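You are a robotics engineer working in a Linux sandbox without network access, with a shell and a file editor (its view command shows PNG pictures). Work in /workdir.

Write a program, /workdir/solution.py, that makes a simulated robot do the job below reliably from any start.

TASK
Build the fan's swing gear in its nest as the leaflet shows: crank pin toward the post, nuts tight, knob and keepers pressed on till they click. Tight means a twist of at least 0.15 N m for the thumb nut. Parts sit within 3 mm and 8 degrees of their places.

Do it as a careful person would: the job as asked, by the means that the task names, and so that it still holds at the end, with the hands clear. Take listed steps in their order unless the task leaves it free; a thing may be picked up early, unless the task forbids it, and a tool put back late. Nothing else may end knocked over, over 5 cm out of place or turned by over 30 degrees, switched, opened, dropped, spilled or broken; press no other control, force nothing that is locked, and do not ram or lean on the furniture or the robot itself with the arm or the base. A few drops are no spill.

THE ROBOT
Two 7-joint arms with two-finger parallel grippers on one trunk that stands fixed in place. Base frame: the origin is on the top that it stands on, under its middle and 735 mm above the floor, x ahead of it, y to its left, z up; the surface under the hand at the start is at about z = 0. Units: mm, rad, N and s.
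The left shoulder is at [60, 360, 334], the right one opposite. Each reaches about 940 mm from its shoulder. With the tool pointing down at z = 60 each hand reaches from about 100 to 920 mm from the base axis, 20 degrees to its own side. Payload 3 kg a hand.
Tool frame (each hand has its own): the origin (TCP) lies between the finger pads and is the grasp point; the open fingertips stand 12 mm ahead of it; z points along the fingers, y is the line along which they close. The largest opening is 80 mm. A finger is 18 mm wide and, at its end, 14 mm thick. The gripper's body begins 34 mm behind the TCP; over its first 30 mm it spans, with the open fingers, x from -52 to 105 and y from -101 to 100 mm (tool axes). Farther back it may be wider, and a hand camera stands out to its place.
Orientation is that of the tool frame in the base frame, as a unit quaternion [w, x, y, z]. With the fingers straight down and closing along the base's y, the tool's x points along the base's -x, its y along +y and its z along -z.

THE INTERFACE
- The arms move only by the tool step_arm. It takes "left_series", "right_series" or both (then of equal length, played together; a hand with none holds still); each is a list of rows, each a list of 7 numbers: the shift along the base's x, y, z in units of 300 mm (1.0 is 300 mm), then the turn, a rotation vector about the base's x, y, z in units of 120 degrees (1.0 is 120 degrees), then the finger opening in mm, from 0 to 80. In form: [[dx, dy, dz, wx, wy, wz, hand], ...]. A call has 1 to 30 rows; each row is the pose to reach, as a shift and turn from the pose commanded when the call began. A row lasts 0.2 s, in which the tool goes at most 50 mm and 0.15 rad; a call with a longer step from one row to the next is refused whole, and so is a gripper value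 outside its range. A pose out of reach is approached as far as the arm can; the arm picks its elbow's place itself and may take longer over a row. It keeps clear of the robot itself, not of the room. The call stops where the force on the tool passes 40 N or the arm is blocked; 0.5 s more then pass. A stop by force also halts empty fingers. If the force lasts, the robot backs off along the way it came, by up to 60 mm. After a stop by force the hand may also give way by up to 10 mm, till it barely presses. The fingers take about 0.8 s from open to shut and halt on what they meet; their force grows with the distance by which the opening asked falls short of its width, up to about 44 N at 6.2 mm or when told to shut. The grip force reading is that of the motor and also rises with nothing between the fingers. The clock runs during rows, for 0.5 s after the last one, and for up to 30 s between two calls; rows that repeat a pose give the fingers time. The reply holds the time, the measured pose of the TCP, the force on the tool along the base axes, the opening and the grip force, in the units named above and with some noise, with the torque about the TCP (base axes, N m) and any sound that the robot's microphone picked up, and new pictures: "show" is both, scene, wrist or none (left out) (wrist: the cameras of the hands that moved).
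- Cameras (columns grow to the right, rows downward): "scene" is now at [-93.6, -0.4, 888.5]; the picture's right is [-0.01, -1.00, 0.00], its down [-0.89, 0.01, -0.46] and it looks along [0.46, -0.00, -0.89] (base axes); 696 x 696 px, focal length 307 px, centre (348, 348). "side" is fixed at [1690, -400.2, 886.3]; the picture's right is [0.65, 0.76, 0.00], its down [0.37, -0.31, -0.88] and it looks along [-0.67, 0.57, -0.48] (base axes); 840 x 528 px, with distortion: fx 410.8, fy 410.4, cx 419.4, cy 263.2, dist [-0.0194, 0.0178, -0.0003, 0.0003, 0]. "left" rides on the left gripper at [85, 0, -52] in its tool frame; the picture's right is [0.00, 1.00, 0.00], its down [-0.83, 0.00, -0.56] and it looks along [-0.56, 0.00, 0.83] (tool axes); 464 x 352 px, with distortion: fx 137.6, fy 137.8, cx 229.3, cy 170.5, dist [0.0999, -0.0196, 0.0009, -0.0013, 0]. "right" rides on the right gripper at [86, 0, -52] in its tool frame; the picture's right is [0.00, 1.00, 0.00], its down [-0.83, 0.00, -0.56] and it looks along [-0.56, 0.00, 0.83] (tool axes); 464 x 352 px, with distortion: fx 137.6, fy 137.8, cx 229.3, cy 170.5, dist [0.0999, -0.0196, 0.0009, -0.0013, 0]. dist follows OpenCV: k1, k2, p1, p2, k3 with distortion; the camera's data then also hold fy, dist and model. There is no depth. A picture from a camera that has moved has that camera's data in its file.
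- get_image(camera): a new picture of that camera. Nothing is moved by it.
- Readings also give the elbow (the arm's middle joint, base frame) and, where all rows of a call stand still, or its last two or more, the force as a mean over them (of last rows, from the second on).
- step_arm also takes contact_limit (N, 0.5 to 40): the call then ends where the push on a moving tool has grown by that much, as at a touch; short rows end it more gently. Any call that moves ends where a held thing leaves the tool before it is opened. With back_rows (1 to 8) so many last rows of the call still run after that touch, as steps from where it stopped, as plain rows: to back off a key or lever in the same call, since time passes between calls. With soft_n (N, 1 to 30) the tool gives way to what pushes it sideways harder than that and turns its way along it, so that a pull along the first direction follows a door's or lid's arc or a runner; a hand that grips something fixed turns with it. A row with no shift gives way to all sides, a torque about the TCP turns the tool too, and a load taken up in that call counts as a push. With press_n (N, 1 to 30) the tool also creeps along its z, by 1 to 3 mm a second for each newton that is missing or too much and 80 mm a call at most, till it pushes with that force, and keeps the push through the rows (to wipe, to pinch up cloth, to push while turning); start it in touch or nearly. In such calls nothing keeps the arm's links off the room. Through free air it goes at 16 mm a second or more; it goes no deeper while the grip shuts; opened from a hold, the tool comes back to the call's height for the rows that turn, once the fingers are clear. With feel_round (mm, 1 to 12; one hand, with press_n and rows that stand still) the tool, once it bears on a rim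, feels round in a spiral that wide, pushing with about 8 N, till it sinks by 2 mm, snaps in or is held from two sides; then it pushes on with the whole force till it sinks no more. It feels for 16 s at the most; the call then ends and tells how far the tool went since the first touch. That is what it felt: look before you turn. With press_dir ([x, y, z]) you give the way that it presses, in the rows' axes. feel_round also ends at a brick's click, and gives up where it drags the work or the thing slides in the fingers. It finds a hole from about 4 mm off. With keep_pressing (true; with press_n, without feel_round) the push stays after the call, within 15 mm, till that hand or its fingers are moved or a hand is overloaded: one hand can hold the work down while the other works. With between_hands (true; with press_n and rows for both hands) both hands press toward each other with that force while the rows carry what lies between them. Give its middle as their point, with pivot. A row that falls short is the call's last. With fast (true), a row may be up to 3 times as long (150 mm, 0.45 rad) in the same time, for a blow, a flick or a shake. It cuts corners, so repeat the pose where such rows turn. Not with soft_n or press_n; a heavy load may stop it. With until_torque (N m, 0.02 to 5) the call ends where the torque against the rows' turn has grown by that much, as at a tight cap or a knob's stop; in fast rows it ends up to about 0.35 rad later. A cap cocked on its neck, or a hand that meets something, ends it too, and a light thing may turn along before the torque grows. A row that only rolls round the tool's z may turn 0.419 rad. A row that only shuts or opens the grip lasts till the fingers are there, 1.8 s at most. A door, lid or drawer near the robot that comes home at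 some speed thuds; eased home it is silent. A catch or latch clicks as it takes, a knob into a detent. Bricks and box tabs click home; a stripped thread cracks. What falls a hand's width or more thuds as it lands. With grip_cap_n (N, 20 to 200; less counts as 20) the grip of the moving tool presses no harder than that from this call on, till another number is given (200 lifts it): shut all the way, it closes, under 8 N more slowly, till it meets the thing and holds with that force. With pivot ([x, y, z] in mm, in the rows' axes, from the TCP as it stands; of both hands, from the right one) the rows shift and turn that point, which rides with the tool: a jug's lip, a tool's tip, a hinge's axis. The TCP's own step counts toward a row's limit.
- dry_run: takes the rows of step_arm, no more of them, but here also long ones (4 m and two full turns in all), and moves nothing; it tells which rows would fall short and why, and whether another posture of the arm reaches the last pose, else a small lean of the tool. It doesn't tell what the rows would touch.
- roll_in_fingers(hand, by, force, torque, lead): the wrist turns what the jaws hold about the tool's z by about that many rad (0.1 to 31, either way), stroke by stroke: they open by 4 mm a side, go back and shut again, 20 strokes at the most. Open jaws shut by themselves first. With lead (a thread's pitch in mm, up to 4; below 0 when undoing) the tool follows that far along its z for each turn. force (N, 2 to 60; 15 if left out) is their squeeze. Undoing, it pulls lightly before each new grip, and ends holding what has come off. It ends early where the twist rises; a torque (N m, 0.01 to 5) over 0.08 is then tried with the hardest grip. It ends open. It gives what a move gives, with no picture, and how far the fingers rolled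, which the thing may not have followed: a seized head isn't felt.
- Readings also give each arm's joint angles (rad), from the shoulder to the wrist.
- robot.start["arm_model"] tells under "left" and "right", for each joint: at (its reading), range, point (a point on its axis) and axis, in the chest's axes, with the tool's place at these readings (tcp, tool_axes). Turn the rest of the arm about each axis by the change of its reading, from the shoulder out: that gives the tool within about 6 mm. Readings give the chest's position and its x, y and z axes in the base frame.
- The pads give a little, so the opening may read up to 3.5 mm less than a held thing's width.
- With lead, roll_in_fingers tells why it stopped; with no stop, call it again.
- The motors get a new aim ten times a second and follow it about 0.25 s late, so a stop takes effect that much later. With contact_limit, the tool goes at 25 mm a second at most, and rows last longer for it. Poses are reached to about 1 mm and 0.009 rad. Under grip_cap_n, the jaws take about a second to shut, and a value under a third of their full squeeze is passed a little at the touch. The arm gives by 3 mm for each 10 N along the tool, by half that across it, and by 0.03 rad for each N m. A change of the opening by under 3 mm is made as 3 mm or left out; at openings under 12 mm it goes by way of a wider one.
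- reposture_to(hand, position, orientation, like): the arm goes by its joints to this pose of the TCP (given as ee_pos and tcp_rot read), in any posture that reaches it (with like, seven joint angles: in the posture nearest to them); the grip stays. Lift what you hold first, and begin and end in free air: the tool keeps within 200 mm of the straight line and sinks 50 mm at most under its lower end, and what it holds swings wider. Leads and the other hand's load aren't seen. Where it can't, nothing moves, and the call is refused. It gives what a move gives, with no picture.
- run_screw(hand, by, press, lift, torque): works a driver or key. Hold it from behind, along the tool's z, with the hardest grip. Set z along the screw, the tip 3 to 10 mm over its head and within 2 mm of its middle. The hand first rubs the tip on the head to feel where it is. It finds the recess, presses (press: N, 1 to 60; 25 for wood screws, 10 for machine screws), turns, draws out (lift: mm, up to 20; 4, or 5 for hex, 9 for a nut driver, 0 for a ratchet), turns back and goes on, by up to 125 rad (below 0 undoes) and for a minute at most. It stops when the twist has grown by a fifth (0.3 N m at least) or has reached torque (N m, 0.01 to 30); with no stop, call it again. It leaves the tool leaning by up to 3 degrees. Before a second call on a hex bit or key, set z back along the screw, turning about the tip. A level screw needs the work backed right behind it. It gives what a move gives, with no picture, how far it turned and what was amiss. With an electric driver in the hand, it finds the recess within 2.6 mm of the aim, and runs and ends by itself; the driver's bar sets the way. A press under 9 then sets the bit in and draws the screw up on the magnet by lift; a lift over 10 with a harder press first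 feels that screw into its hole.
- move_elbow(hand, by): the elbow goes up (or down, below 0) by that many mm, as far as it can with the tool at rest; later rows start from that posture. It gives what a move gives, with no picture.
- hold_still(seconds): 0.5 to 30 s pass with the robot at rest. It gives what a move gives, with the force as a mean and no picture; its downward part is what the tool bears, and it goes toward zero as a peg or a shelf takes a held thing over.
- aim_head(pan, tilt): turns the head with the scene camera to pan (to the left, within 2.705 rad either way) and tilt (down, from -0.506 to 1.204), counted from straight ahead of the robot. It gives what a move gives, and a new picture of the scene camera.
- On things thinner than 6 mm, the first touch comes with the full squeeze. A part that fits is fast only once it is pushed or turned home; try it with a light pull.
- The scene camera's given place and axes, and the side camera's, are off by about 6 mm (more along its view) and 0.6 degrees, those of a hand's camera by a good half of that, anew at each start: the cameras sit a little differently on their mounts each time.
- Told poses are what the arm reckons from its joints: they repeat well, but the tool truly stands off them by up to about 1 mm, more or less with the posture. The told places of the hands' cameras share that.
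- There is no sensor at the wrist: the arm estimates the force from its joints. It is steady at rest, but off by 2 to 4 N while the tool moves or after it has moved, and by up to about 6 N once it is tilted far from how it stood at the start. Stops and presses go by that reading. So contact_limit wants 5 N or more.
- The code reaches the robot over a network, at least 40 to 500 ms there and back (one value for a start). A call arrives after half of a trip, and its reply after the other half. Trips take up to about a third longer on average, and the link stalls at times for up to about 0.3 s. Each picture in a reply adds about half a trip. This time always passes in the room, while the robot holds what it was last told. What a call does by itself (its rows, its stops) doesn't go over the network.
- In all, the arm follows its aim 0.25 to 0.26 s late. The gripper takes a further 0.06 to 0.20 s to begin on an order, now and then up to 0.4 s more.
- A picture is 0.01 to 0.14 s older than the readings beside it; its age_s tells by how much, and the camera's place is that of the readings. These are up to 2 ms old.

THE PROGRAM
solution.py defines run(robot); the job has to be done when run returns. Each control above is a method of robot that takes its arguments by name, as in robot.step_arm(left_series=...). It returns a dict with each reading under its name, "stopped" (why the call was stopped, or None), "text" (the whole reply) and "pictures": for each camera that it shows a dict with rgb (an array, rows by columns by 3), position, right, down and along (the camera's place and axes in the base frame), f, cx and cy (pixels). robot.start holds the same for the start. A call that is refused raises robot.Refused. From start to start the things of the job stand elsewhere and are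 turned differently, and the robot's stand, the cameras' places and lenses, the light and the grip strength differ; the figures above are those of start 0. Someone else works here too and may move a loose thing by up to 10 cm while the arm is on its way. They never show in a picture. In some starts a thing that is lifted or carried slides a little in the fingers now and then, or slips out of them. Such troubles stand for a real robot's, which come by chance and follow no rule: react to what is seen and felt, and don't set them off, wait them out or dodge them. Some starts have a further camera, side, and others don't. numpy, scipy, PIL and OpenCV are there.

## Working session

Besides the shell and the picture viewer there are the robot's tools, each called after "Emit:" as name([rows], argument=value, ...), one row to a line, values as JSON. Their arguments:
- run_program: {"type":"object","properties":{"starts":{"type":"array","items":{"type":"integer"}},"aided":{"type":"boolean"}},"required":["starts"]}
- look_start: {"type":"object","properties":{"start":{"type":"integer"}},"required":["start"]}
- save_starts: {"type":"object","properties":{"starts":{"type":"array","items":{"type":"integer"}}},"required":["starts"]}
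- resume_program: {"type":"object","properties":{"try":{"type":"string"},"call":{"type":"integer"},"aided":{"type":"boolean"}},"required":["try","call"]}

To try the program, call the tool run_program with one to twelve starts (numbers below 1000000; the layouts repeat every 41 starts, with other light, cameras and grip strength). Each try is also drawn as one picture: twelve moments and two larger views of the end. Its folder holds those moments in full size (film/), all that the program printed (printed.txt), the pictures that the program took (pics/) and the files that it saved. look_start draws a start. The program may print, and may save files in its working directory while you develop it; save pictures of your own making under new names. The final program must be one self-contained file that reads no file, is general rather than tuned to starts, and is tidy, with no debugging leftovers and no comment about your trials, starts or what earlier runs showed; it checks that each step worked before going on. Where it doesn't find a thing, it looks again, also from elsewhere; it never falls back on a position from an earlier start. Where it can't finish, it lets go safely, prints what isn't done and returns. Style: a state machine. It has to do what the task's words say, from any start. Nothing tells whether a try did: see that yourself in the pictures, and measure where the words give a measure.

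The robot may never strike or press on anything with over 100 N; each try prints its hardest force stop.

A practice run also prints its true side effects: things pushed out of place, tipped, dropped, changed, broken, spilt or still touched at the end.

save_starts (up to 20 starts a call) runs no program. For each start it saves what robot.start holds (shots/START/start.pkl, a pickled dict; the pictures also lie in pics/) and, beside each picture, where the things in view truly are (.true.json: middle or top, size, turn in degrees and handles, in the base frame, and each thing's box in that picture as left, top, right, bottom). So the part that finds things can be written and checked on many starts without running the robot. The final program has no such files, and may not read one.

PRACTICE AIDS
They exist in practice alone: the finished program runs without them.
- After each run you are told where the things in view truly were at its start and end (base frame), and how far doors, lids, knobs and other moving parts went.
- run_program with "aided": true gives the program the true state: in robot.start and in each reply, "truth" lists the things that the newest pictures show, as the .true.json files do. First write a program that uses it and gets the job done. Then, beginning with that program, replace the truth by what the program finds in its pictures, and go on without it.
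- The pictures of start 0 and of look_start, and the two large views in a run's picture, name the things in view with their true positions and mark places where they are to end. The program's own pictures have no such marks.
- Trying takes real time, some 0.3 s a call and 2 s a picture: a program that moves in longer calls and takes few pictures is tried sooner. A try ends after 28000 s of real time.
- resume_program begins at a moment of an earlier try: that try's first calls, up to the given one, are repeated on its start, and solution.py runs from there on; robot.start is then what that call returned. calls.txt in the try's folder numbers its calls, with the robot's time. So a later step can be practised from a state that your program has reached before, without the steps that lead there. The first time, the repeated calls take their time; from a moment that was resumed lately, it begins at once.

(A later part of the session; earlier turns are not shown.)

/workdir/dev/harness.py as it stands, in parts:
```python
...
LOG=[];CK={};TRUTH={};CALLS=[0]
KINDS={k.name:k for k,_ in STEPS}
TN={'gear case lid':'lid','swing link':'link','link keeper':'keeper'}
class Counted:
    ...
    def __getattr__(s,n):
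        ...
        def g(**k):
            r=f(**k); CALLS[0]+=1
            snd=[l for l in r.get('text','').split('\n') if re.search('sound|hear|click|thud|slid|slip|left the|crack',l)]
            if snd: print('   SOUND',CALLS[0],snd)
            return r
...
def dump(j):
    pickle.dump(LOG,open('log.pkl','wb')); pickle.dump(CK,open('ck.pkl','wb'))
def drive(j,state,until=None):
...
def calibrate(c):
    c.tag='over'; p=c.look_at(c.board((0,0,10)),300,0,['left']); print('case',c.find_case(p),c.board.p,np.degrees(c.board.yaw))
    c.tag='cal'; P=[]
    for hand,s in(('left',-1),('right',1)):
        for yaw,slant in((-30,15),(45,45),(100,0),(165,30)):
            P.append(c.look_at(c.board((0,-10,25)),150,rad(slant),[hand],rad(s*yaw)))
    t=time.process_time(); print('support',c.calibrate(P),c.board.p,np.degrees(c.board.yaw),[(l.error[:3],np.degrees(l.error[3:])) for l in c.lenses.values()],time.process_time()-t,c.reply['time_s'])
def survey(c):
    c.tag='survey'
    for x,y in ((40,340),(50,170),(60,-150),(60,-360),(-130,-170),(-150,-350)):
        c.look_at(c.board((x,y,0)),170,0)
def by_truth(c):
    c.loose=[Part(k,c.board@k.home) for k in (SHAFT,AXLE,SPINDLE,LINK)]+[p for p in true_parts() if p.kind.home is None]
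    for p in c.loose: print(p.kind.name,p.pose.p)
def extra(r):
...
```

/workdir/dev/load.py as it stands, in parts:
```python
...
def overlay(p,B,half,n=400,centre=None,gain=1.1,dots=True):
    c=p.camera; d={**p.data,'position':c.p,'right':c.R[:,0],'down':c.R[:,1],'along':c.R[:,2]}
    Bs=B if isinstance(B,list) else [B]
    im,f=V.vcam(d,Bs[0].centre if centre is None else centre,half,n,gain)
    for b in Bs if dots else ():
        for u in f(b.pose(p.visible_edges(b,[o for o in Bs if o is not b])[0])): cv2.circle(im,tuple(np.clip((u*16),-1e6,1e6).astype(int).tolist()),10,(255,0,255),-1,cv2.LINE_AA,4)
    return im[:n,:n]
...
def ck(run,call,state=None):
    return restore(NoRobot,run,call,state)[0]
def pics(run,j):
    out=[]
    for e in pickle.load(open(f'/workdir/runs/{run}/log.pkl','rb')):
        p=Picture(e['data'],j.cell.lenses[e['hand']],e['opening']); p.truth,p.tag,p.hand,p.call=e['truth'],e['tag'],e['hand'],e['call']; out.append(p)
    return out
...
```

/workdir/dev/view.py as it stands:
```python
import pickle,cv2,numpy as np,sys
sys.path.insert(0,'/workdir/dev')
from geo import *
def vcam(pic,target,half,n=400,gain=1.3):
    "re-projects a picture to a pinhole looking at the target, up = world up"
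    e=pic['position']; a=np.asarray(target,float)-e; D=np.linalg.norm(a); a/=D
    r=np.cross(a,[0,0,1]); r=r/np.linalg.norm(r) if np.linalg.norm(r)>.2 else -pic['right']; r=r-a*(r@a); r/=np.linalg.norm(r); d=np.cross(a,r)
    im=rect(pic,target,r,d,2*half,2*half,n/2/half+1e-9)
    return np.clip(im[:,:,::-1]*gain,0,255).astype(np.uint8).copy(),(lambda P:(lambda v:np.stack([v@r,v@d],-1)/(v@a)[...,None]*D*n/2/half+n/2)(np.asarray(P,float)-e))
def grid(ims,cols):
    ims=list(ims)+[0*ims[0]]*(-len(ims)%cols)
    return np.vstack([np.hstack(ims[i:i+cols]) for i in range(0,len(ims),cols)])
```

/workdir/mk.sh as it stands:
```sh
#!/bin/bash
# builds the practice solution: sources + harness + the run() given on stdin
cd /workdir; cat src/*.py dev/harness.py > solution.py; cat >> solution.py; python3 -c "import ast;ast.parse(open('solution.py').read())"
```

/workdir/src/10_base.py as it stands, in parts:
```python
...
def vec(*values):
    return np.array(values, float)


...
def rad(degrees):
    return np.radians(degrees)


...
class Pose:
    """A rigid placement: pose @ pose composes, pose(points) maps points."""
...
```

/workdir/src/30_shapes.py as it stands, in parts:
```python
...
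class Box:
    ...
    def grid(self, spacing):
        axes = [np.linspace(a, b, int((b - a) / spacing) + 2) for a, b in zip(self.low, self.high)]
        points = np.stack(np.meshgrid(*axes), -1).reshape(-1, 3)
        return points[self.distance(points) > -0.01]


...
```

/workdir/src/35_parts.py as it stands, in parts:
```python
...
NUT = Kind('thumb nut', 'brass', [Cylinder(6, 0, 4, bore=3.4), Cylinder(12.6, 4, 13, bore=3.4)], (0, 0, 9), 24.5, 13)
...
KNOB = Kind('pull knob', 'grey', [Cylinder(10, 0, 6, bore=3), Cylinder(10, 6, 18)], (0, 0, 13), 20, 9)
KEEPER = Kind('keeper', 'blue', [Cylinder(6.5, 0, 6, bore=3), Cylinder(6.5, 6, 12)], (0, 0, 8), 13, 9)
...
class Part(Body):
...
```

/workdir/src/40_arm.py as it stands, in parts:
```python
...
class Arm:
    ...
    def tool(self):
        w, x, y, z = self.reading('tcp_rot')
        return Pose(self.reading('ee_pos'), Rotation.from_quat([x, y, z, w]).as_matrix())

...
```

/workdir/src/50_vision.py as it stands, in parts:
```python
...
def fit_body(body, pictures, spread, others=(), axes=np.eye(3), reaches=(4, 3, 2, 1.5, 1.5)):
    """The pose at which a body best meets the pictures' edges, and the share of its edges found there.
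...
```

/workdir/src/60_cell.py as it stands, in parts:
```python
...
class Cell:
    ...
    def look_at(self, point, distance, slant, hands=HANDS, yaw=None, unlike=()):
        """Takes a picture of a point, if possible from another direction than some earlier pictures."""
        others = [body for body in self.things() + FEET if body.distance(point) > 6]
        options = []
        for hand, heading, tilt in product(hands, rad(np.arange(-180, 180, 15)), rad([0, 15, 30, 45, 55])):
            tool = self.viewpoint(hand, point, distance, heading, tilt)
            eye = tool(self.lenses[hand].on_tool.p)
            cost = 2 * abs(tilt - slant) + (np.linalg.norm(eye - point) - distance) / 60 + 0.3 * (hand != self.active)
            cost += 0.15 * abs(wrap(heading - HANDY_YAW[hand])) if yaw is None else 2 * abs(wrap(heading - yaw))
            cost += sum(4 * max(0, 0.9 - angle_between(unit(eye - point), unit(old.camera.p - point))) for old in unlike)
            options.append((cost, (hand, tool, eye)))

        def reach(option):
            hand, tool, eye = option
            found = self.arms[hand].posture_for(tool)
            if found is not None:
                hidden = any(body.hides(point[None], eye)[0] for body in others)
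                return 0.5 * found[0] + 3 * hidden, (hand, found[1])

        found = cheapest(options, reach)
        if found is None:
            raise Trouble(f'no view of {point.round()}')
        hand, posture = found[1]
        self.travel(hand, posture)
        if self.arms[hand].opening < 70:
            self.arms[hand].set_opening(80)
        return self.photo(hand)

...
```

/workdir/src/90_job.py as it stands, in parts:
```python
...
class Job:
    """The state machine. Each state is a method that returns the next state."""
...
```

```bash
cd /workdir; cat > pr.sh <<'E'
#!/bin/bash
sed 's/"\(left\|right\) joints allow[^"]*",\?//; s/; the commanded pose [^]]*//; s/the force on the tool changed by as much as was asked/CONTACT/' /workdir/runs/$1*/printed.txt | cut -c1-${2:-250}
E
chmod +x pr.sh; ./pr.sh 015 330
```

```text
[231] t=431 pic=0 step 8 thumb nut: screw
  stroke 3.9890000000000003 True [-0.11  0.38  0.75  2.49 -0.62  0.44 -2.8 ] [ 0.2  0.  -2.9] [-0.27, 0.03, -0.04] 448.3 []
     [ 0.77  0.26 -0.03  2.52  0.02  0.36  1.21] 23.4 [401.1  49.8  81. ] [('thumb nut', [401.0, 50.0, 72.0], 33.0, 0, [65.0, 78.0]), ('thumb nut', [134.0, -216.0, 7.0], -6.0, 0, [0.0, 13.0])]
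  stroke 4.441000000000001 False [-0.05  0.36  0.7   2.49 -0.58  0.43 -2.6 ] [ 1.1  0.7 -0.4] [-0.12, 0.19, 0.14] 460.2 [ 'stopped in row 12 (left hand): the torque grew by the amount asked]
  roll 510.0 ['fingers rolled: 12.008', 'strokes: 5'] [400.8  50.   77.7] [('thumb nut', [401.0, 50.0, 69.0], 177.0, 0, [63.0, 76.0]), ('thumb nut', [134.0, -216.0, 7.0], -6.0, 0, [0.0, 13.0])]
[240] t=510 pic=2 step 8 thumb nut: release
[243] t=513 pic=3 step 9 thumb nut: choose
[243] t=513 pic=3 step 9 thumb nut: pick
  near [ 0.06 -0.39  0.12] [0. 0. 0.] 0.67
  width 23.8 [-0.8  2.6  2.2] [-0.26 -0.01  0.08]
  held [-0.15 -0.32 -0.01] [ 0.   -0.06 -0.  ] 0.68
[251] t=528 pic=5 step 9 thumb nut: carry
[254] t=534 pic=5 step 9 thumb nut: align
  case [-0.12 -0.34  0.29] [ 0.05 -0.05 -0.19] 0.66
  part [-0.06 -0.34  0.06] [-0.    0.27 -0.  ] 0.76
  error [-0.03 -0.69  0.07] [ 0.21 -0.07  0.02]
  case [-0.28 -0.26 -0.06] [-0.01 -0.02 -0.15] 0.66
  part [-0.06 -0.35  0.05] [-0.    0.28 -0.  ] 0.75
  error [-0.4   0.27  0.12] [-0.35 -0.08  0.05]
[258] t=538 pic=7 step 9 thumb nut: insert
  insert short by 6.78 side [ 0.31 -0.06] [-1.6 -1.5  1.7] 540.4 [ "stopped in row 7 (left hand): CONTACT]
[260] t=540 pic=8 step 9 thumb nut: screw
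  stroke 4.055 True [ 0.32  0.18  0.49  2.7  -0.29  0.3  -2.97] [ 3.2 -0.6 -3.6] [0.01, 0.13, 0.15] 544.5 []
     [ 1.1   0.15 -0.2   2.71  0.11  0.28  1.39] 23.0 [318.1  49.9  80.8] 
  stroke 4.621 True [ 0.31  0.18  0.5   2.7  -0.3   0.3  -2.95] [ 4.8  0.8 -1.4] [-0.35, 0.13, 0.08] 555.9 []
     [ 1.08  0.16 -0.18  2.71  0.12  0.28  1.37] 23.9 [317.8  49.8  80.2] 
  stroke 4.603 True [ 0.28  0.19  0.52  2.69 -0.32  0.3  -2.92] [ 4.3 -1.3  1.2] [0.11, -0.09, 0.05] 566.4 []
     [ 1.01  0.16 -0.12  2.71  0.06  0.28  1.4 ] 23.9 [318.   49.8  79.3] 
  stroke 4.635 True [ 0.26  0.2   0.55  2.69 -0.35  0.3  -2.94] [ 3.2  1.3 -1.1] [-0.23, 0.05, 0.15] 579.0 []
     [ 1.06  0.16 -0.17  2.71  0.09  0.28  1.35] 23.0 [318.1  50.1  78.7] 
  stroke 4.586 True [ 0.24  0.2   0.56  2.69 -0.37  0.3  -2.91] [ 6.3 -0.7  0.2] [-0.05, 0.16, 0.01] 589.5 []
     [ 0.99  0.16 -0.1   2.71  0.06  0.27  1.36] 23.8 [318.1  50.1  78. ] 
  stroke 4.596 False [ 0.43  0.18  0.39  2.7  -0.23  0.28 -1.61] [-0.6  1.3  0.6] [-0.12, 0.02, 0.29] 600.2 [ 'stopped in row 10 (left hand): the torque grew by the amount asked]
  roll 650.4 ['fingers rolled: 12.008', 'strokes: 6'] [318.4  51.   76.2] [('thumb nut', [400.0, 50.0, 69.0], 177.0, 0, [63.0, 76.0]), ('thumb nut', [318.0, 50.0, 66.0], 96.0, 0, [60.0, 73.0])]
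[288] t=650 pic=9 step 9 thumb nut: release
[291] t=654 pic=10 step 10 link: choose
[291] t=654 pic=10 step 10 link: pick
  near [0.35 0.86 0.07] [ 0.    0.   -0.06] 0.66
  width 11.0 [ 1.1 -2.1  0. ] [-0.45 -0.03  0.02]
  held [-0.41  0.17 -0.03] [0.01 0.06 0.11] 0.37
[300] t=672 pic=12 step 10 link: carry
[303] t=679 pic=12 step 10 link: align
  case [-0.27  1.04  0.1 ] [-0.01 -0.06 -0.04] 0.6
  part [0.76 0.17 0.17] [ 0.   -0.2   0.23] 0.58
  error [-0.81  0.7   0.  ] [ 0.16 -0.24  0.11]
  case [-0.57  1.09  0.14] [-0.04 -0.02  0.01] 0.62
  part [0.84 0.18 0.19] [-0.   -0.04  0.14] 0.64
  error [-0.67 -0.19  0.17] [0.07 0.27 0.17]
[307] t=682 pic=14 step 10 link: insert
  insert short by 1.01 side [-0.23  0.34] [-1.2  0.5  0.9] 685.8 [ "stopped in row 12 (right hand): CONTACT]
[309] t=686 pic=15 step 10 link: release
[312] t=689 pic=16 step 11 pull knob: choose
[312] t=689 pic=16 step 11 pull knob: pick
  near [ 0.21  0.89 -0.18] [0. 0. 0.] 0.76
  width 18.5 [1.2 0.2 0.8] [0.49 0.71 0.58]
  held [-0.31  0.33 -0.03] [ 0.01 -0.13 -0.  ] 0.53
[321] t=708 pic=18 step 11 pull knob: carry
[325] t=718 pic=18 step 11 pull knob: align
  case [-0.26  0.15 -0.48] [ 0.   -0.03 -0.03] 0.31
  part [-0.63 -0.26 -0.  ] [ 0.   -0.61 -0.  ] 0.82
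  error [-0.48  0.39  0.34] [ 0.22 -0.06  0.03]
  case [-0.24  0.21 -0.54] [-0.   -0.07 -0.06] 0.35
  part [-0.71 -0.23 -0.01] [-0.   -0.53 -0.  ] 0.78
  error [-0.16 -0.28 -0.21] [-0.28 -0.12  0.  ]
[328] t=720 pic=20 step 11 pull knob: insert
  insert short by 2.4 side [ 0.45 -0.29] [-1.4  0.   1.6] 722.7 [ "stopped in row 8 (left hand): CONTACT]
[330] t=723 pic=21 step 11 pull knob: press
  press 6 short by 2.3 side [1.15 1.41] [0.5 0.8 3.3] 740.7 [ 'the left tool went since the first touch: [0.4, 2.2, 0.1]']
     [('swing link', [359.0, -10.0, 67.0], -90.0, 0, [64.0, 69.0]), ('pull knob', [361.0, 84.0, 80.0], 139.0, 3, [71.0, 90.0]), ('link keeper', [413.0, -361.0, 18.0], -166.0, 0, [12.0, 24.0]), ('link keeper', [440.0, -315.0, 18.0], 27.0, 0, [12.0, 24.0])]
  press 12 short by 1.8 side [2.35 1.51] [ 0.5 -1.4  8.2] 743.6 []
     [('swing link', [359.0, -10.0, 67.0], -90.0, 0, [64.0, 69.0]), ('pull knob', [362.0, 84.0, 80.0], 140.0, 3, [70.0, 89.0]), ('link keeper', [413.0, -361.0, 18.0], -166.0, 0, [12.0, 24.0]), ('link keeper', [440.0, -315.0, 18.0], 27.0, 0, [12.0, 24.0])]
   SOUND 335 ['heard: snap']
  press 20 short by 0.9 side [2.25 0.81] [-0.5  0.   7.5] 746.4 [ 'heard: snap']
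     [('swing link', [359.0, -10.0, 67.0], -90.0, 0, [64.0, 69.0]), ('pull knob', [362.0, 83.0, 79.0], 140.0, 2, [69.0, 88.0]), ('link keeper', [413.0, -361.0, 18.0], -166.0, 0, [12.0, 24.0]), ('link keeper', [440.0, -315.0, 18.0], 27.0, 0, [12.0, 24.0])]
  press 30 short by -1.1 side [ 3.05 -0.29] [-2.2 -0.5  8.9] 749.4 []
     [('swing link', [359.0, -9.0, 67.0], -90.0, 0, [64.0, 69.0]), ('pull knob', [363.0, 82.0, 79.0], 140.0, 3, [69.0, 88.0]), ('link keeper', [413.0, -361.0, 18.0], -166.0, 0, [12.0, 24.0]), ('link keeper', [440.0, -315.0, 18.0], 27.0, 0, [12.0, 24.0])]
[338] t=749 pic=25 step 11 pull knob: release
[341] t=753 pic=26 step 12 keeper: choose
[341] t=753 pic=26 step 12 keeper: pick
  near [0.51 1.51 0.02] [0. 0. 0.] 0.7
  width 12.1 [ 1.2 -0.2 -0.8] [-0.    0.09 -0.02]
  held [0.75 0.42 0.12] [-0.    0.02  0.  ] 0.69
[351] t=773 pic=28 step 12 keeper: carry
[354] t=780 pic=28 step 12 keeper: align
  case [-0.21  0.1   0.28] [ 0.01  0.05 -0.28] 0.49
  part [-0.38  0.07 -0.04] [-0.    0.18  0.  ] 0.55
  error [-0.93  0.07  0.05] [ 0.14  0.03 -0.29]
  case [-0.41  0.02  0.32] [ 0.01  0.03 -0.2 ] 0.54
  part [-0.44  0.08 -0.05] [-0.    0.16 -0.  ] 0.39
  error [0.09 0.21 0.21] [ 0.15  0.01 -0.2 ]
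[357] t=782 pic=30 step 12 keeper: insert
  insert short by 0.16 side [-0.15  0.63] [-0.1  0.5  5.3] 785.5 []
[359] t=786 pic=31 step 12 keeper: press
  press 6 short by 0.26 side [ 0.05 -1.37] [ 0.5  2.3 -4.1] 801.4 [ 'the right tool went since the first touch: [0.0, -1.8, 0.1]', 'stopped in row 7 (right hand): it sank and bears again, or is held from two sides]
     [('swing link', [360.0, -11.0, 67.0], -91.0, 1, [64.0, 69.0]), ('pull knob', [360.0, 82.0, 79.0], 140.0, 0, [70.0, 88.0]), ('link keeper', [360.0, 17.0, 76.0], -116.0, 0, [70.0, 82.0]), ('link keeper', [440.0, -315.0, 18.0], 27.0, 0, [12.0, 24.0])]
  press 12 short by -0.14 side [ 1.65 -1.07] [-0.5 -2.  12.9] 804.2 []
     [('swing link', [360.0, -11.0, 66.0], -92.0, 0, [64.0, 69.0]), ('pull knob', [360.0, 82.0, 79.0], 140.0, 0, [70.0, 88.0]), ('link keeper', [362.0, 17.0, 76.0], -116.0, 0, [70.0, 82.0]), ('link keeper', [440.0, -315.0, 18.0], 27.0, 0, [12.0, 24.0])]
  press 20 short by -0.24 side [ 1.85 -0.17] [ 0.6 -2.1  6. ] 807.1 []
     [('swing link', [361.0, -10.0, 66.0], -92.0, 0, [64.0, 69.0]), ('pull knob', [360.0, 82.0, 79.0], 140.0, 0, [70.0, 88.0]), ('link keeper', [362.0, 18.0, 76.0], -116.0, 1, [70.0, 82.0]), ('link keeper', [440.0, -315.0, 18.0], 27.0, 0, [12.0, 24.0])]
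   SOUND 366 ['heard: snap']
  press 30 short by -3.14 side [2.05 0.13] [ 0.  -1.   8.8] 810.0 [ 'heard: snap']
     [('swing link', [361.0, -10.0, 66.0], -93.0, 0, [64.0, 69.0]), ('pull knob', [360.0, 82.0, 79.0], 140.0, 0, [70.0, 88.0]), ('link keeper', [362.0, 18.0, 75.0], -119.0, 0, [69.0, 81.0]), ('link keeper', [440.0, -315.0, 18.0], 27.0, 0, [12.0, 24.0])]
[367] t=810 pic=35 step 12 keeper: release
[370] t=814 pic=36 step 13 keeper: choose
[370] t=814 pic=36 step 13 keeper: pick
  near [0.66 1.53 0.01] [0. 0. 0.] 0.69
  width 12.1 [ 1.9 -1.7  1.3] [-0.25  0.17 -0.01]
  held [0.25 0.04 0.03] [-0.    0.01 -0.  ] 0.31
[378] t=828 pic=38 step 13 keeper: carry
[381] t=834 pic=38 step 13 keeper: align
  case [-0.26  0.32 -0.1 ] [ 0.01 -0.01 -0.12] 0.6
  part [0.12 0.05 0.03] [-0.   0.2  0. ] 0.73
  error [-0.94  0.3  -0.51] [ 0.14 -0.21  0.09]
  case [-0.21  0.51 -0.35] [ 0.03 -0.03 -0.12] 0.6
  part [ 0.04 -0.01  0.02] [-0.   0.2  0. ] 0.83
  error [-0.1   0.62  0.44] [0.11 0.27 0.09]
[385] t=838 pic=40 step 13 keeper: insert
  insert short by 1.41 side [-0.32  0.93] [1.5 1.3 0.6] 840.0 [ "stopped in row 8 (right hand): CONTACT]
[387] t=840 pic=41 step 13 keeper: press
  press 6 short by 1.31 side [-0.02  0.43] [-0.7  0.5 -0.3] 845.3 [ 'the right tool went since the first touch: [0.4, -0.8, 0.1]', 'stopped in row 7 (right hand): it sank and bears again, or is held from two sides]
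     [('swing link', [360.0, -10.0, 67.0], -91.0, 0, [64.0, 69.0]), ('pull knob', [360.0, 82.0, 79.0], 140.0, 0, [70.0, 88.0]), ('link keeper', [360.0, 18.0, 75.0], -119.0, 0, [69.0, 81.0]), ('link keeper', [360.0, -39.0, 77.0], 81.0, 0, [71.0, 83.0])]
  press 12 short by 1.11 side [0.28 0.83] [-3.7 -1.2 12.1] 848.1 []
     [('swing link', [360.0, -10.0, 67.0], -91.0, 0, [64.0, 69.0]), ('pull knob', [360.0, 82.0, 79.0], 140.0, 0, [70.0, 88.0]), ('link keeper', [360.0, 18.0, 75.0], -119.0, 0, [69.0, 81.0]), ('link keeper', [360.0, -38.0, 76.0], 81.0, 1, [70.0, 83.0])]
  press 20 short by 0.91 side [0.38 0.93] [-2.  -2.1  7.9] 851.0 []
     [('swing link', [361.0, -10.0, 67.0], -91.0, 0, [64.0, 69.0]), ('pull knob', [360.0, 82.0, 79.0], 140.0, 0, [70.0, 88.0]), ('link keeper', [361.0, 18.0, 75.0], -119.0, 0, [69.0, 81.0]), ('link keeper', [360.0, -38.0, 76.0], 81.0, 0, [70.0, 82.0])]
   SOUND 394 ['heard: snap']
  press 30 short by -2.39 side [0.28 0.93] [-1.8 -3.3  9.5] 853.9 [ 'heard: snap']
     [('swing link', [361.0, -10.0, 67.0], -91.0, 0, [64.0, 69.0]), ('pull knob', [360.0, 82.0, 79.0], 140.0, 0, [70.0, 88.0]), ('link keeper', [361.0, 18.0, 75.0], -119.0, 0, [69.0, 81.0]), ('link keeper', [360.0, -38.0, 75.0], 89.0, 0, [69.0, 81.0])]
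[395] t=854 pic=45 step 13 keeper: release
[398] t=858 pic=46 step 14 : choose
```

```bash
cd /workdir; cat > /tmp/a.py <<'E'
exec(open('dev/load.py').read())
j=ck('015_start2',398); c=j.cell
P=pics('015_start2',j)
ims=[]
def tp(p,name,k,near):
    t=min([t for t in p.truth if name in t['name']],key=lambda t:np.linalg.norm(t['centre']-near)); return Part(k,Pose(t['centre']-k.shape.centre))
for i,name,k in ((3,'nut',NUT),(5,'nut',NUT),(16,'knob',KNOB),(18,'knob',KNOB),(25,'knob',KNOB),(26,'keeper',KEEPER),(28,'keeper',KEEPER),(45,'keeper',KEEPER)):
    p=P[i]; b=tp(p,name,k,p.tool.p); b.pose,s=fit_body(b,[p],(1,1,.3,0,0,0)); print(i,p.tag,s)
    ims+= [overlay(p,[b],20,400,dots=False),overlay(p,[b],20,400)]
cv2.imwrite('/tmp/a.png',V.grid(ims,4))
E
python3 /tmp/a.py
```

```text
3 9 pick 0.6675959825515747
5 9 align 0.7647326588630676
16 11 pick 0.7765867114067078
18 11 align 0.6749130487442017
25 11 release 0.838033139705658
26 12 pick 0.6910632848739624
28 12 align 0.43943551182746887
45 13 release 0.7115793228149414
```

View /tmp/a.png

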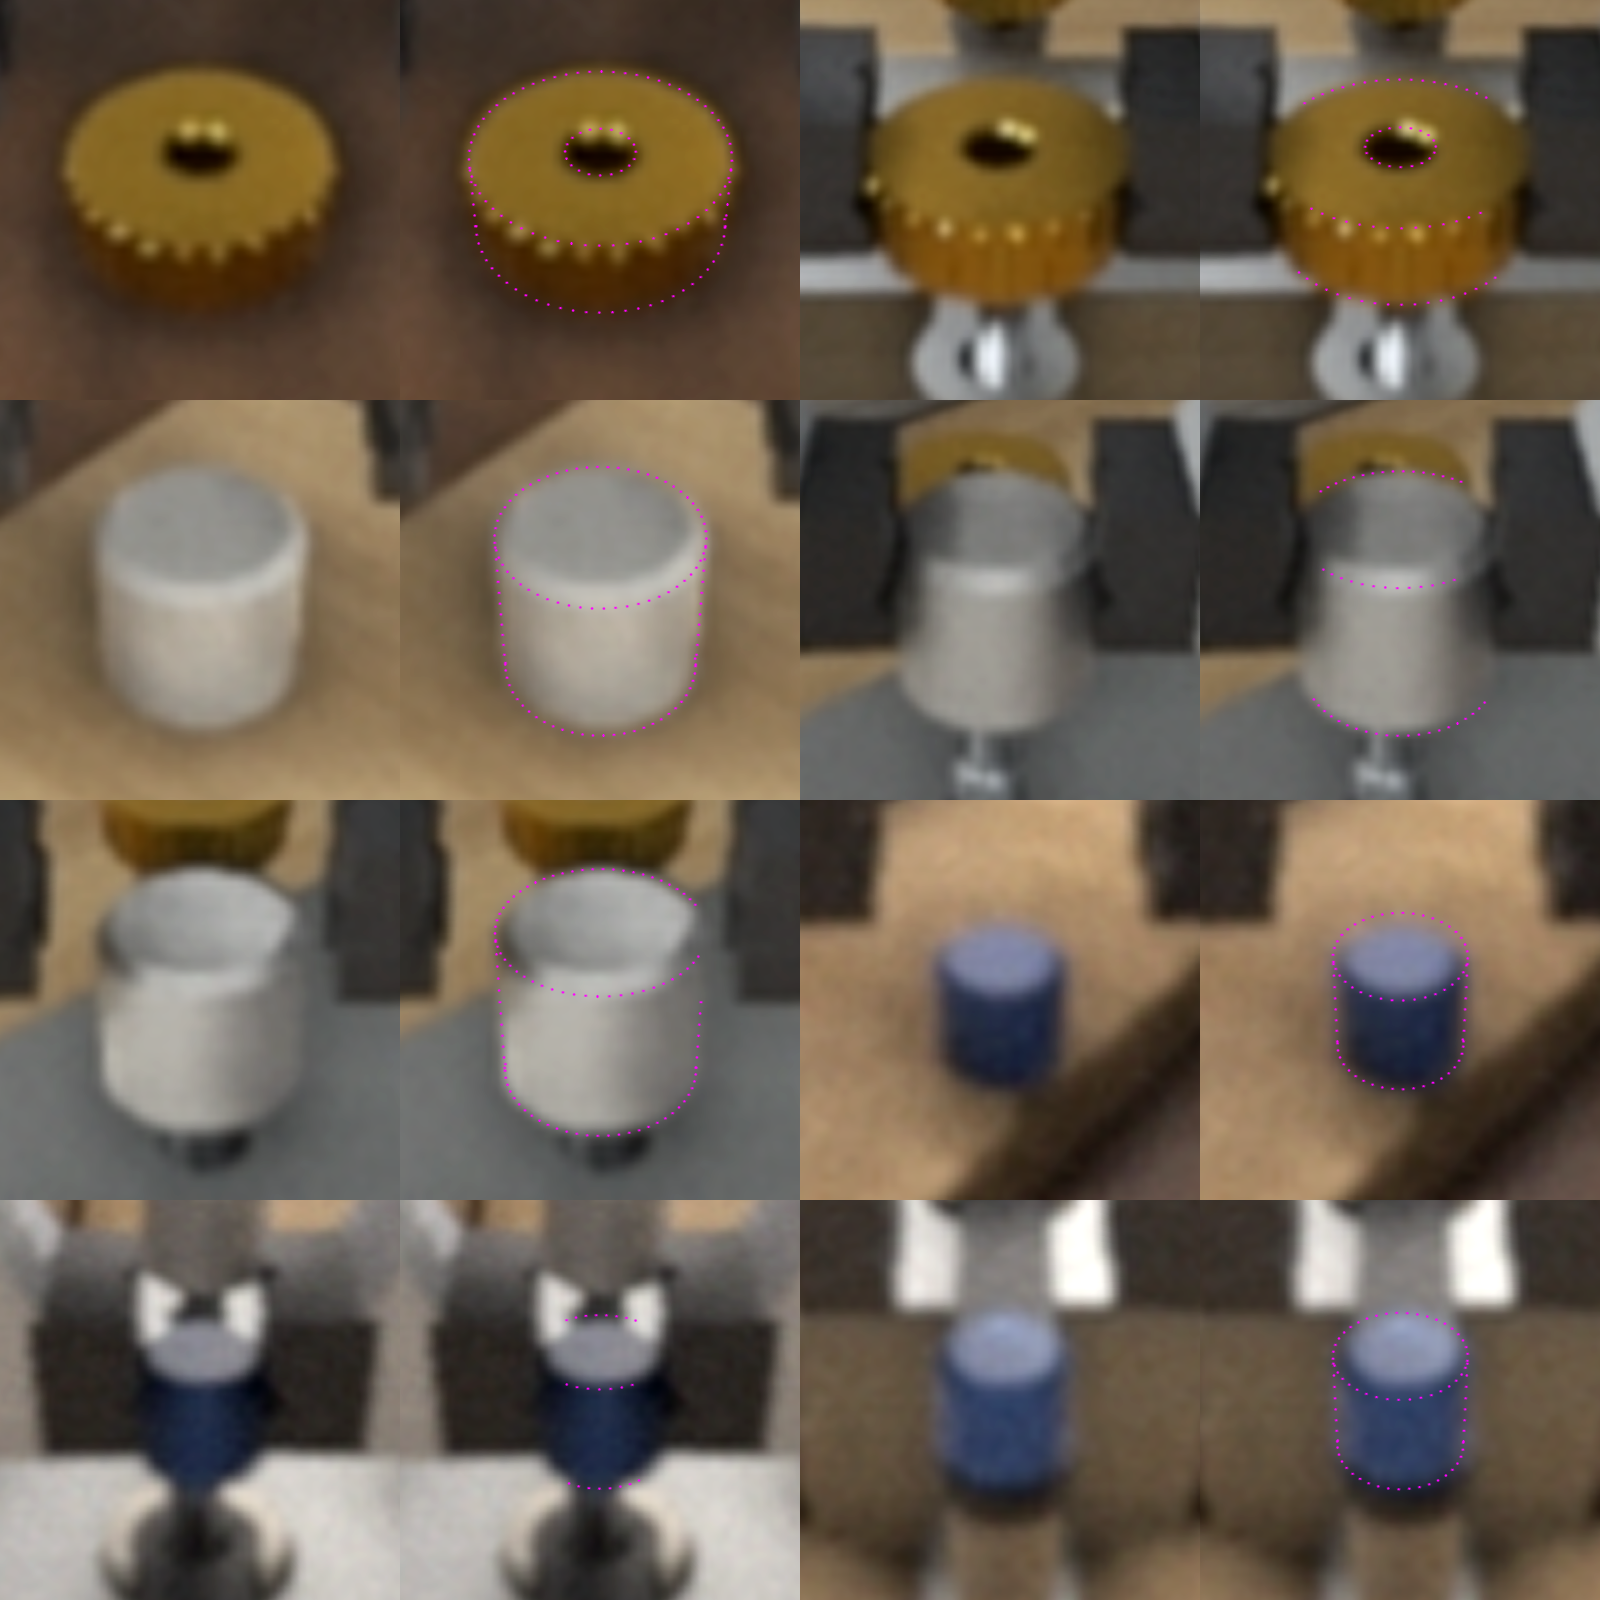

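```bash
cd /workdir; sed -i 's/c.look_at(c.board((x,y,0)),170,0)/c.look_at(c.board((x,y,0)),140,0)/' dev/harness.py; sed -i 's/0.3 \* (hand != self.active)/0.6 * (hand != self.active)/' src/60_cell.py; cat > dev/run_log.py <<'E'
def run(robot):
    j=Job(Counted(robot)); c=j.cell
    calibrate(c); survey(c); print('surveyed',c.reply['time_s'])
    T={}
    for e in LOG:
        for t in e['truth']:
            if t['tilt']>5 or 'spring' in t['name']:
                if TN.get(t['name'],t['name']) in KINDS: T[t['name'],tuple(np.round(np.array(t['centre'])/10))]=t
    by_truth(c)
    for t in T.values():
        print(t); c.tag='inspect '+t['name']
        try:
            p=c.look_at(vec(*t['centre']),120,0); c.look_at(vec(*t['centre']),130,rad(45),unlike=[p])
        except Trouble as e: print(e)
    drive(j,j.choose,lambda j,n:True)
E
./mk.sh < dev/run_log.py
```

```text
(no output)
```

Emit:
run_program(starts=[1,3,9,15], aided=true)

```text
start 1: the program ran to its end; ended at 147 s after 74 calls; force stops 0; side effects: none; picture: runs/016_start1/film.png
truly, at the start (base frame, mm): worm shaft middle [294.0, 120.0, 26.0], turned -90.0 degrees; clutch spindle middle [270.0, 200.0, 44.0], turned -90.0 degrees; idler gear middle [405.0, 319.0, 23.0], turned 19.0 degrees; crank gear middle [361.0, 212.0, 44.0], turned -36.0 degrees; worm gear middle [499.0, 28.0, 20.0], turned -34.0 degrees; gear case lid middle [430.0, -275.0, 23.0], turned -90.0 degrees; swing link middle [335.0, -250.0, 23.0], turned -90.0 degrees; thumb nut middle [238.0, -245.0, 19.0], turned -55.0 degrees; pull knob middle [189.0, -345.0, 9.0], turned 80.0 degrees; link keeper middle [363.0, -436.0, 18.0], turned 50.0 degrees; link keeper middle [416.0, -363.0, 18.0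], turned 66.0 degrees; swing gear leaflet middle [632.0, -50.0, 133.0], turned -90.0 degrees; gear case middle [360.0, -68.0, 45.0], turned -90.0 degrees; swing gear board middle [360.0, -50.0, 14.0], turned -90.0 degrees
truly, at the end (base frame, mm): worm shaft middle [295.0, 120.0, 26.0], turned -90.0 degrees; clutch spindle middle [270.0, 200.0, 44.0], turned -90.0 degrees; idler axle middle [270.0, 270.0, 32.0], turned -90.0 degrees; idler gear middle [405.0, 319.0, 23.0], turned 19.0 degrees; crank gear middle [555.0, 187.0, 16.0], turned -11.0 degrees; worm gear middle [499.0, 28.0, 20.0], turned -34.0 degrees; gear case lid middle [430.0, -275.0, 23.0], turned -90.0 degrees; swing link middle [335.0, -250.0, 23.0], turned -90.0 degrees; thumb nut middle [238.0, -245.0, 19.0], turned -56.0 degrees; pull knob middle [189.0, -345.0, 9.0], turned 80.0 degrees; swing gear leaflet middle [632.0, -50.0, 133.0], turned -90.0 degrees; swing gear board middle [360.0, -50.0, 14.0], turned -90.0 degrees; gear case middle [360.0, -68.0, 45.0], turned -90.0 degrees
case True [358.51 -49.42  12.  ] -0.5673864035588521
support 0.7934508323669434 [360.05 -49.95  12.2 ] -0.025670724030567964 [(array([ 0.38, -0.66, -0.61]), array([0.2 , 0.19, 0.17])), (array([-0.59,  2.03, -8.62]), array([0.05, 0.17, 0.09]))] 2.110793062 57.6
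   SOUND 29 ['heard: thud, thud, thud, thud']
surveyed 101.7
worm shaft [300.13 120.08  26.2 ]
idler axle [270.19 270.09  12.2 ]
clutch spindle [270.16 200.09  12.2 ]
link [ 334.96 -249.94   20.2 ]
idler gear [405.   319.    11.85]
crank gear [361.   212.    12.35]
worm gear [499.   28.   12.2]
lid [ 430. -280.   12.]
thumb nut [ 238.  -245.    12.5]
pull knob [ 189. -345.    0.]
keeper [ 362.99 -436.     12.  ]
keeper [ 415.99 -363.     12.  ]
clutch spring [ 100.99 -177.      0.  ]
thumb nut [ 201.  -479.     2.5]
crank gear [555.   187.   -15.65]
{'name': 'clutch spring', 'centre': [101.0, -177.0, 5.0], 'size': [13.0, 13.0, 10.0], 'yaw': -139.0, 'tilt': 0, 'foot_top_z': [0.0, 10.0]}
{'name': 'thumb nut', 'centre': [201.0, -479.0, 9.0], 'size': [25.0, 24.0, 13.0], 'yaw': -6.0, 'tilt': 33, 'foot_top_z': [-3.0, 21.0]}
{'name': 'crank gear', 'centre': [555.0, 187.0, 16.0], 'size': [43.0, 43.0, 63.0], 'yaw': -11.0, 'tilt': 110, 'foot_top_z': [-22.0, 54.0]}
[70] t=147 pic=21 step 0 worm shaft: choose

start 3: the program ran to its end; ended at 115 s after 58 calls; force stops 0; side effects: none; picture: runs/016_start3/film.png
truly, at the start (base frame, mm): worm shaft middle [294.0, 220.0, 26.0], turned -90.0 degrees; clutch spindle middle [270.0, 300.0, 44.0], turned -90.0 degrees; idler gear middle [318.0, 417.0, 23.0], turned -174.0 degrees; crank gear middle [463.0, 345.0, 44.0], turned -14.0 degrees; worm gear middle [414.0, -83.0, 20.0], turned -154.0 degrees; gear case lid middle [435.0, -239.0, 23.0], turned 78.0 degrees; swing link middle [335.0, -150.0, 23.0], turned -90.0 degrees; thumb nut middle [212.0, -133.0, 19.0], turned 38.0 degrees; thumb nut middle [192.0, -261.0, 11.0], turned 148.0 degrees; pull knob middle [241.0, -353.0, 21.0], turned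 69.0 degrees; link keeper middle [415.0, -362.0, 18.0], turned -178.0 degrees; link keeper middle [423.0, -331.0, 18.0], turned 97.0 degrees; swing gear leaflet middle [632.0, 50.0, 133.0], turned -90.0 degrees; gear case middle [360.0, 32.0, 45.0], turned -90.0 degrees; swing gear board middle [360.0, 50.0, 14.0], turned -90.0 degrees
truly, at the end (base frame, mm): idler gear middle [318.0, 417.0, 23.0], turned -174.0 degrees; crank gear middle [463.0, 345.0, 44.0], turned -14.0 degrees; worm gear middle [414.0, -83.0, 20.0], turned -154.0 degrees; clutch spring middle [281.0, -304.0, 17.0], turned 33.0 degrees; gear case lid middle [435.0, -239.0, 23.0], turned 78.0 degrees; swing link middle [335.0, -150.0, 23.0], turned -90.0 degrees; thumb nut middle [212.0, -133.0, 19.0], turned 38.0 degrees; thumb nut middle [192.0, -261.0, 11.0], turned 148.0 degrees; pull knob middle [241.0, -353.0, 21.0], turned 69.0 degrees; link keeper middle [415.0, -362.0, 18.0], turned -178.0 degrees; link keeper middle [423.0, -331.0, 18.0], turned 97.0 degrees; gear case middle [360.0, 32.0, 45.0], turned -90.0 degrees; swing gear board middle [360.0, 50.0, 14.0], turned -90.0 degrees
case True [358.18  50.47  12.  ] -0.45534109966748404
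support 0.7823887467384338 [360.21  49.5   12.01] -0.11756177464439242 [(array([ 1.68,  0.14, -2.67]), array([-0.2 ,  0.02,  0.17])), (array([-1.99,  1.7 ,  7.9 ]), array([-0.2,  0.2,  0.3]))] 2.102138425 54.7
surveyed 94.4
worm shaft [300.56 219.62  26.01]
idler axle [270.87 369.69  12.01]
clutch spindle [270.73 299.69  12.01]
link [ 334.8  -150.45   20.01]
idler gear [318.   417.    11.85]
crank gear [463.   345.    12.35]
worm gear [414.  -83.   12.2]
lid [ 436.04 -234.11   12.  ]
thumb nut [ 212.  -133.    12.5]
thumb nut [ 192.  -261.     4.5]
pull knob [ 241. -353.   12.]
keeper [ 414.99 -362.     12.  ]
keeper [ 422.99 -331.     12.  ]
clutch spring [ 280.99 -304.     12.  ]
{'name': 'thumb nut', 'centre': [192.0, -261.0, 11.0], 'size': [25.0, 24.0, 13.0], 'yaw': 148.0, 'tilt': 57, 'foot_top_z': [-5.0, 28.0]}
{'name': 'clutch spring', 'centre': [281.0, -304.0, 17.0], 'size': [13.0, 13.0, 10.0], 'yaw': 33.0, 'tilt': 0, 'foot_top_z': [12.0, 22.0]}
[58] t=114 pic=19 step 0 worm shaft: choose

start 9: the program ran to its end; ended at 118 s after 57 calls; force stops 0; side effects: none; picture: runs/016_start9/film.png
truly, at the start (base frame, mm): worm shaft middle [244.0, 220.0, 26.0], turned -90.0 degrees; clutch spindle middle [220.0, 300.0, 44.0], turned -90.0 degrees; idler gear middle [294.0, 279.0, 23.0], turned -115.0 degrees; crank gear middle [409.0, 305.0, 44.0], turned 166.0 degrees; worm gear middle [436.0, 171.0, 20.0], turned 5.0 degrees; gear case lid middle [409.0, -233.0, 23.0], turned -74.0 degrees; swing link middle [285.0, -150.0, 23.0], turned -90.0 degrees; thumb nut middle [140.0, -106.0, 9.0], turned 17.0 degrees; thumb nut middle [231.0, -384.0, 12.0], turned -177.0 degrees; pull knob middle [190.0, -333.0, 21.0], turned -19.0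 degrees; link keeper middle [312.0, -326.0, 18.0], turned 55.0 degrees; link keeper middle [312.0, -281.0, 18.0], turned -166.0 degrees; swing gear leaflet middle [582.0, 50.0, 133.0], turned -90.0 degrees; gear case middle [310.0, 32.0, 45.0], turned -90.0 degrees; swing gear board middle [310.0, 50.0, 14.0], turned -90.0 degrees
truly, at the end (base frame, mm): worm shaft middle [244.0, 220.0, 26.0], turned -90.0 degrees; clutch spindle middle [220.0, 300.0, 44.0], turned -90.0 degrees; idler gear middle [294.0, 279.0, 23.0], turned -115.0 degrees; crank gear middle [409.0, 305.0, 44.0], turned 166.0 degrees; worm gear middle [436.0, 171.0, 20.0], turned 5.0 degrees; clutch spring middle [238.0, -162.0, 17.0], turned 87.0 degrees; gear case lid middle [409.0, -233.0, 23.0], turned -74.0 degrees; swing link middle [285.0, -150.0, 23.0], turned -90.0 degrees; thumb nut middle [140.0, -106.0, 9.0], turned 17.0 degrees; thumb nut middle [231.0, -384.0, 12.0], turned -177.0 degrees; pull knob middle [190.0, -333.0, 21.0], turned -19.0 degrees; link keeper middle [312.0, -326.0, 18.0], turned 55.0 degrees; link keeper middle [312.0, -281.0, 18.0], turned -166.0 degrees; gear case middle [310.0, 32.0, 45.0], turned -90.0 degrees; swing gear board middle [310.0, 50.0, 14.0], turned -90.0 degrees; swing gear leaflet middle [582.0, 50.0, 133.0], turned -90.0 degrees
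case True [311.5  52.9  12. ] 0.15993782553763816
support 0.7179334163665771 [310.6   50.14  12.07] -0.05613211364180848 [(array([-1.1 ,  0.22,  5.65]), array([ 0.08, -0.07,  0.31])), (array([1.73, 3.88, 3.58]), array([ 0.01,  0.2 , -0.01]))] 2.1177187679999996 48.9
surveyed 84.8
worm shaft [250.77 220.19  26.07]
idler axle [220.91 370.22  12.07]
clutch spindle [220.84 300.22  12.07]
link [ 285.4  -149.84   20.07]
idler gear [294.   279.    11.85]
crank gear [409.   305.    12.35]
worm gear [436.  171.   12.2]
lid [ 410.38 -237.81   12.  ]
thumb nut [ 140.  -106.     2.5]
thumb nut [ 231.  -384.     5.5]
pull knob [ 190. -333.   12.]
keeper [ 311.99 -326.     12.  ]
keeper [ 311.99 -281.     12.  ]
clutch spring [ 237.99 -162.     12.  ]
{'name': 'thumb nut', 'centre': [140.0, -106.0, 9.0], 'size': [25.0, 24.0, 13.0], 'yaw': 17.0, 'tilt': 32, 'foot_top_z': [-5.0, 23.0]}
{'name': 'thumb nut', 'centre': [231.0, -384.0, 12.0], 'size': [25.0, 24.0, 13.0], 'yaw': -177.0, 'tilt': 90, 'foot_top_z': [-4.0, 27.0]}
{'name': 'clutch spring', 'centre': [238.0, -162.0, 17.0], 'size': [13.0, 13.0, 10.0], 'yaw': 87.0, 'tilt': 0, 'foot_top_z': [12.0, 22.0]}
[57] t=118 pic=21 step 0 worm shaft: choose

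start 15: the program ran to its end; ended at 114 s after 53 calls; force stops 0; side effects: none; picture: runs/016_start15/film.png
truly, at the start (base frame, mm): worm shaft middle [294.0, 70.0, 26.0], turned -90.0 degrees; clutch spindle middle [270.0, 150.0, 44.0], turned -90.0 degrees; idler gear middle [314.0, 245.0, 23.0], turned 109.0 degrees; crank gear middle [324.0, 153.0, 44.0], turned -123.0 degrees; worm gear middle [487.0, -165.0, 20.0], turned -125.0 degrees; clutch spring middle [244.0, -303.0, 17.0], turned -23.0 degrees; gear case lid middle [471.0, -379.0, 23.0], turned -8.0 degrees; swing link middle [335.0, -300.0, 23.0], turned -90.0 degrees; thumb nut middle [178.0, -288.0, 12.0], turned 90.0 degrees; thumb nut middle [240.0, -518.0, 19.0], turned 16.0 degrees; pull knob middle [212.0, -471.0, 21.0], turned 51.0 degrees; link keeper middle [367.0, -526.0, 8.0], turned 3.0 degrees; link keeper middle [367.0, -411.0, 18.0], turned -4.0 degrees; swing gear leaflet middle [632.0, -100.0, 133.0], turned -90.0 degrees; gear case middle [360.0, -118.0, 45.0], turned -90.0 degrees; swing gear board middle [360.0, -100.0, 14.0], turned -90.0 degrees
truly, at the end (base frame, mm): worm shaft middle [294.0, 70.0, 26.0], turned -90.0 degrees; clutch spindle middle [270.0, 150.0, 44.0], turned -90.0 degrees; idler gear middle [314.0, 245.0, 23.0], turned 109.0 degrees; crank gear middle [324.0, 153.0, 44.0], turned -123.0 degrees; worm gear middle [487.0, -165.0, 20.0], turned -125.0 degrees; clutch spring middle [244.0, -303.0, 17.0], turned -23.0 degrees; gear case lid middle [471.0, -379.0, 23.0], turned -8.0 degrees; swing link middle [335.0, -300.0, 23.0], turned -90.0 degrees; thumb nut middle [178.0, -288.0, 12.0], turned 90.0 degrees;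 thumb nut middle [240.0, -518.0, 19.0], turned 16.0 degrees; pull knob middle [212.0, -471.0, 21.0], turned 51.0 degrees; link keeper middle [367.0, -411.0, 18.0], turned -4.0 degrees; gear case middle [360.0, -118.0, 45.0], turned -90.0 degrees; swing gear board middle [360.0, -100.0, 14.0], turned -90.0 degrees
case True [363.07 -97.17  12.  ] -0.6521996684354782
support 0.8369529247283936 [ 360.16 -100.23   11.76] -0.3101773322022749 [(array([-4.63, -0.43,  1.21]), array([-0.18,  0.11,  0.13])), (array([-1.85,  4.63, -0.94]), array([-0.26, -0.05, -0.06]))] 2.1333066520000004 57.1
surveyed 85.4
worm shaft [301.08  70.09  25.76]
idler axle [271.89 220.25  11.76]
clutch spindle [271.51 150.25  11.76]
link [ 334.08 -300.09   19.76]
idler gear [314.   245.    11.85]
crank gear [324.   153.    12.35]
worm gear [ 487.  -165.    12.2]
clutch spring [ 243.99 -303.     12.  ]
lid [ 475.95 -379.7    12.  ]
thumb nut [ 178.  -288.     5.5]
thumb nut [ 240.  -518.    12.5]
pull knob [ 212. -471.   12.]
keeper [ 366.99 -526.      2.  ]
keeper [ 366.99 -411.     12.  ]
{'name': 'clutch spring', 'centre': [244.0, -303.0, 17.0], 'size': [13.0, 13.0, 10.0], 'yaw': -23.0, 'tilt': 0, 'foot_top_z': [12.0, 22.0]}
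{'name': 'thumb nut', 'centre': [178.0, -288.0, 12.0], 'size': [25.0, 24.0, 13.0], 'yaw': 90.0, 'tilt': 90, 'foot_top_z': [-4.0, 27.0]}
[53] t=114 pic=19 step 0 worm shaft: choose
```

```bash
cd /workdir; python3 - <<'E'
s=open('dev/harness.py').read()
s=s.replace("r=f(**k); CALLS[0]+=1","""
            try: r=f(**k)
            except s.Refused as e: TRACE.append((CALLS[0],n,k,'refused '+str(e))); raise
            CALLS[0]+=1; TRACE.append((CALLS[0],n,k,{a:b for a,b in r.items() if a!='pictures'}))""".lstrip())
s=s.replace("LOG=[];","LOG=[];TRACE=[];").replace("pickle.dump(CK,open('ck.pkl','wb'))","pickle.dump(CK,open('ck.pkl','wb')); pickle.dump(TRACE,open('trace.pkl','wb'))")
s=s.replace("'sound|hear|click|thud|slid|slip|left the|crack'","'heard|slid|slip|left the|crack'")
open('dev/harness.py','w').write(s)
E
sed -i 's/    for p in c.loose: print(p.kind.name,p.pose.p)//' dev/harness.py; ./mk.sh < dev/run_log.py
```

```text
(no output)
```

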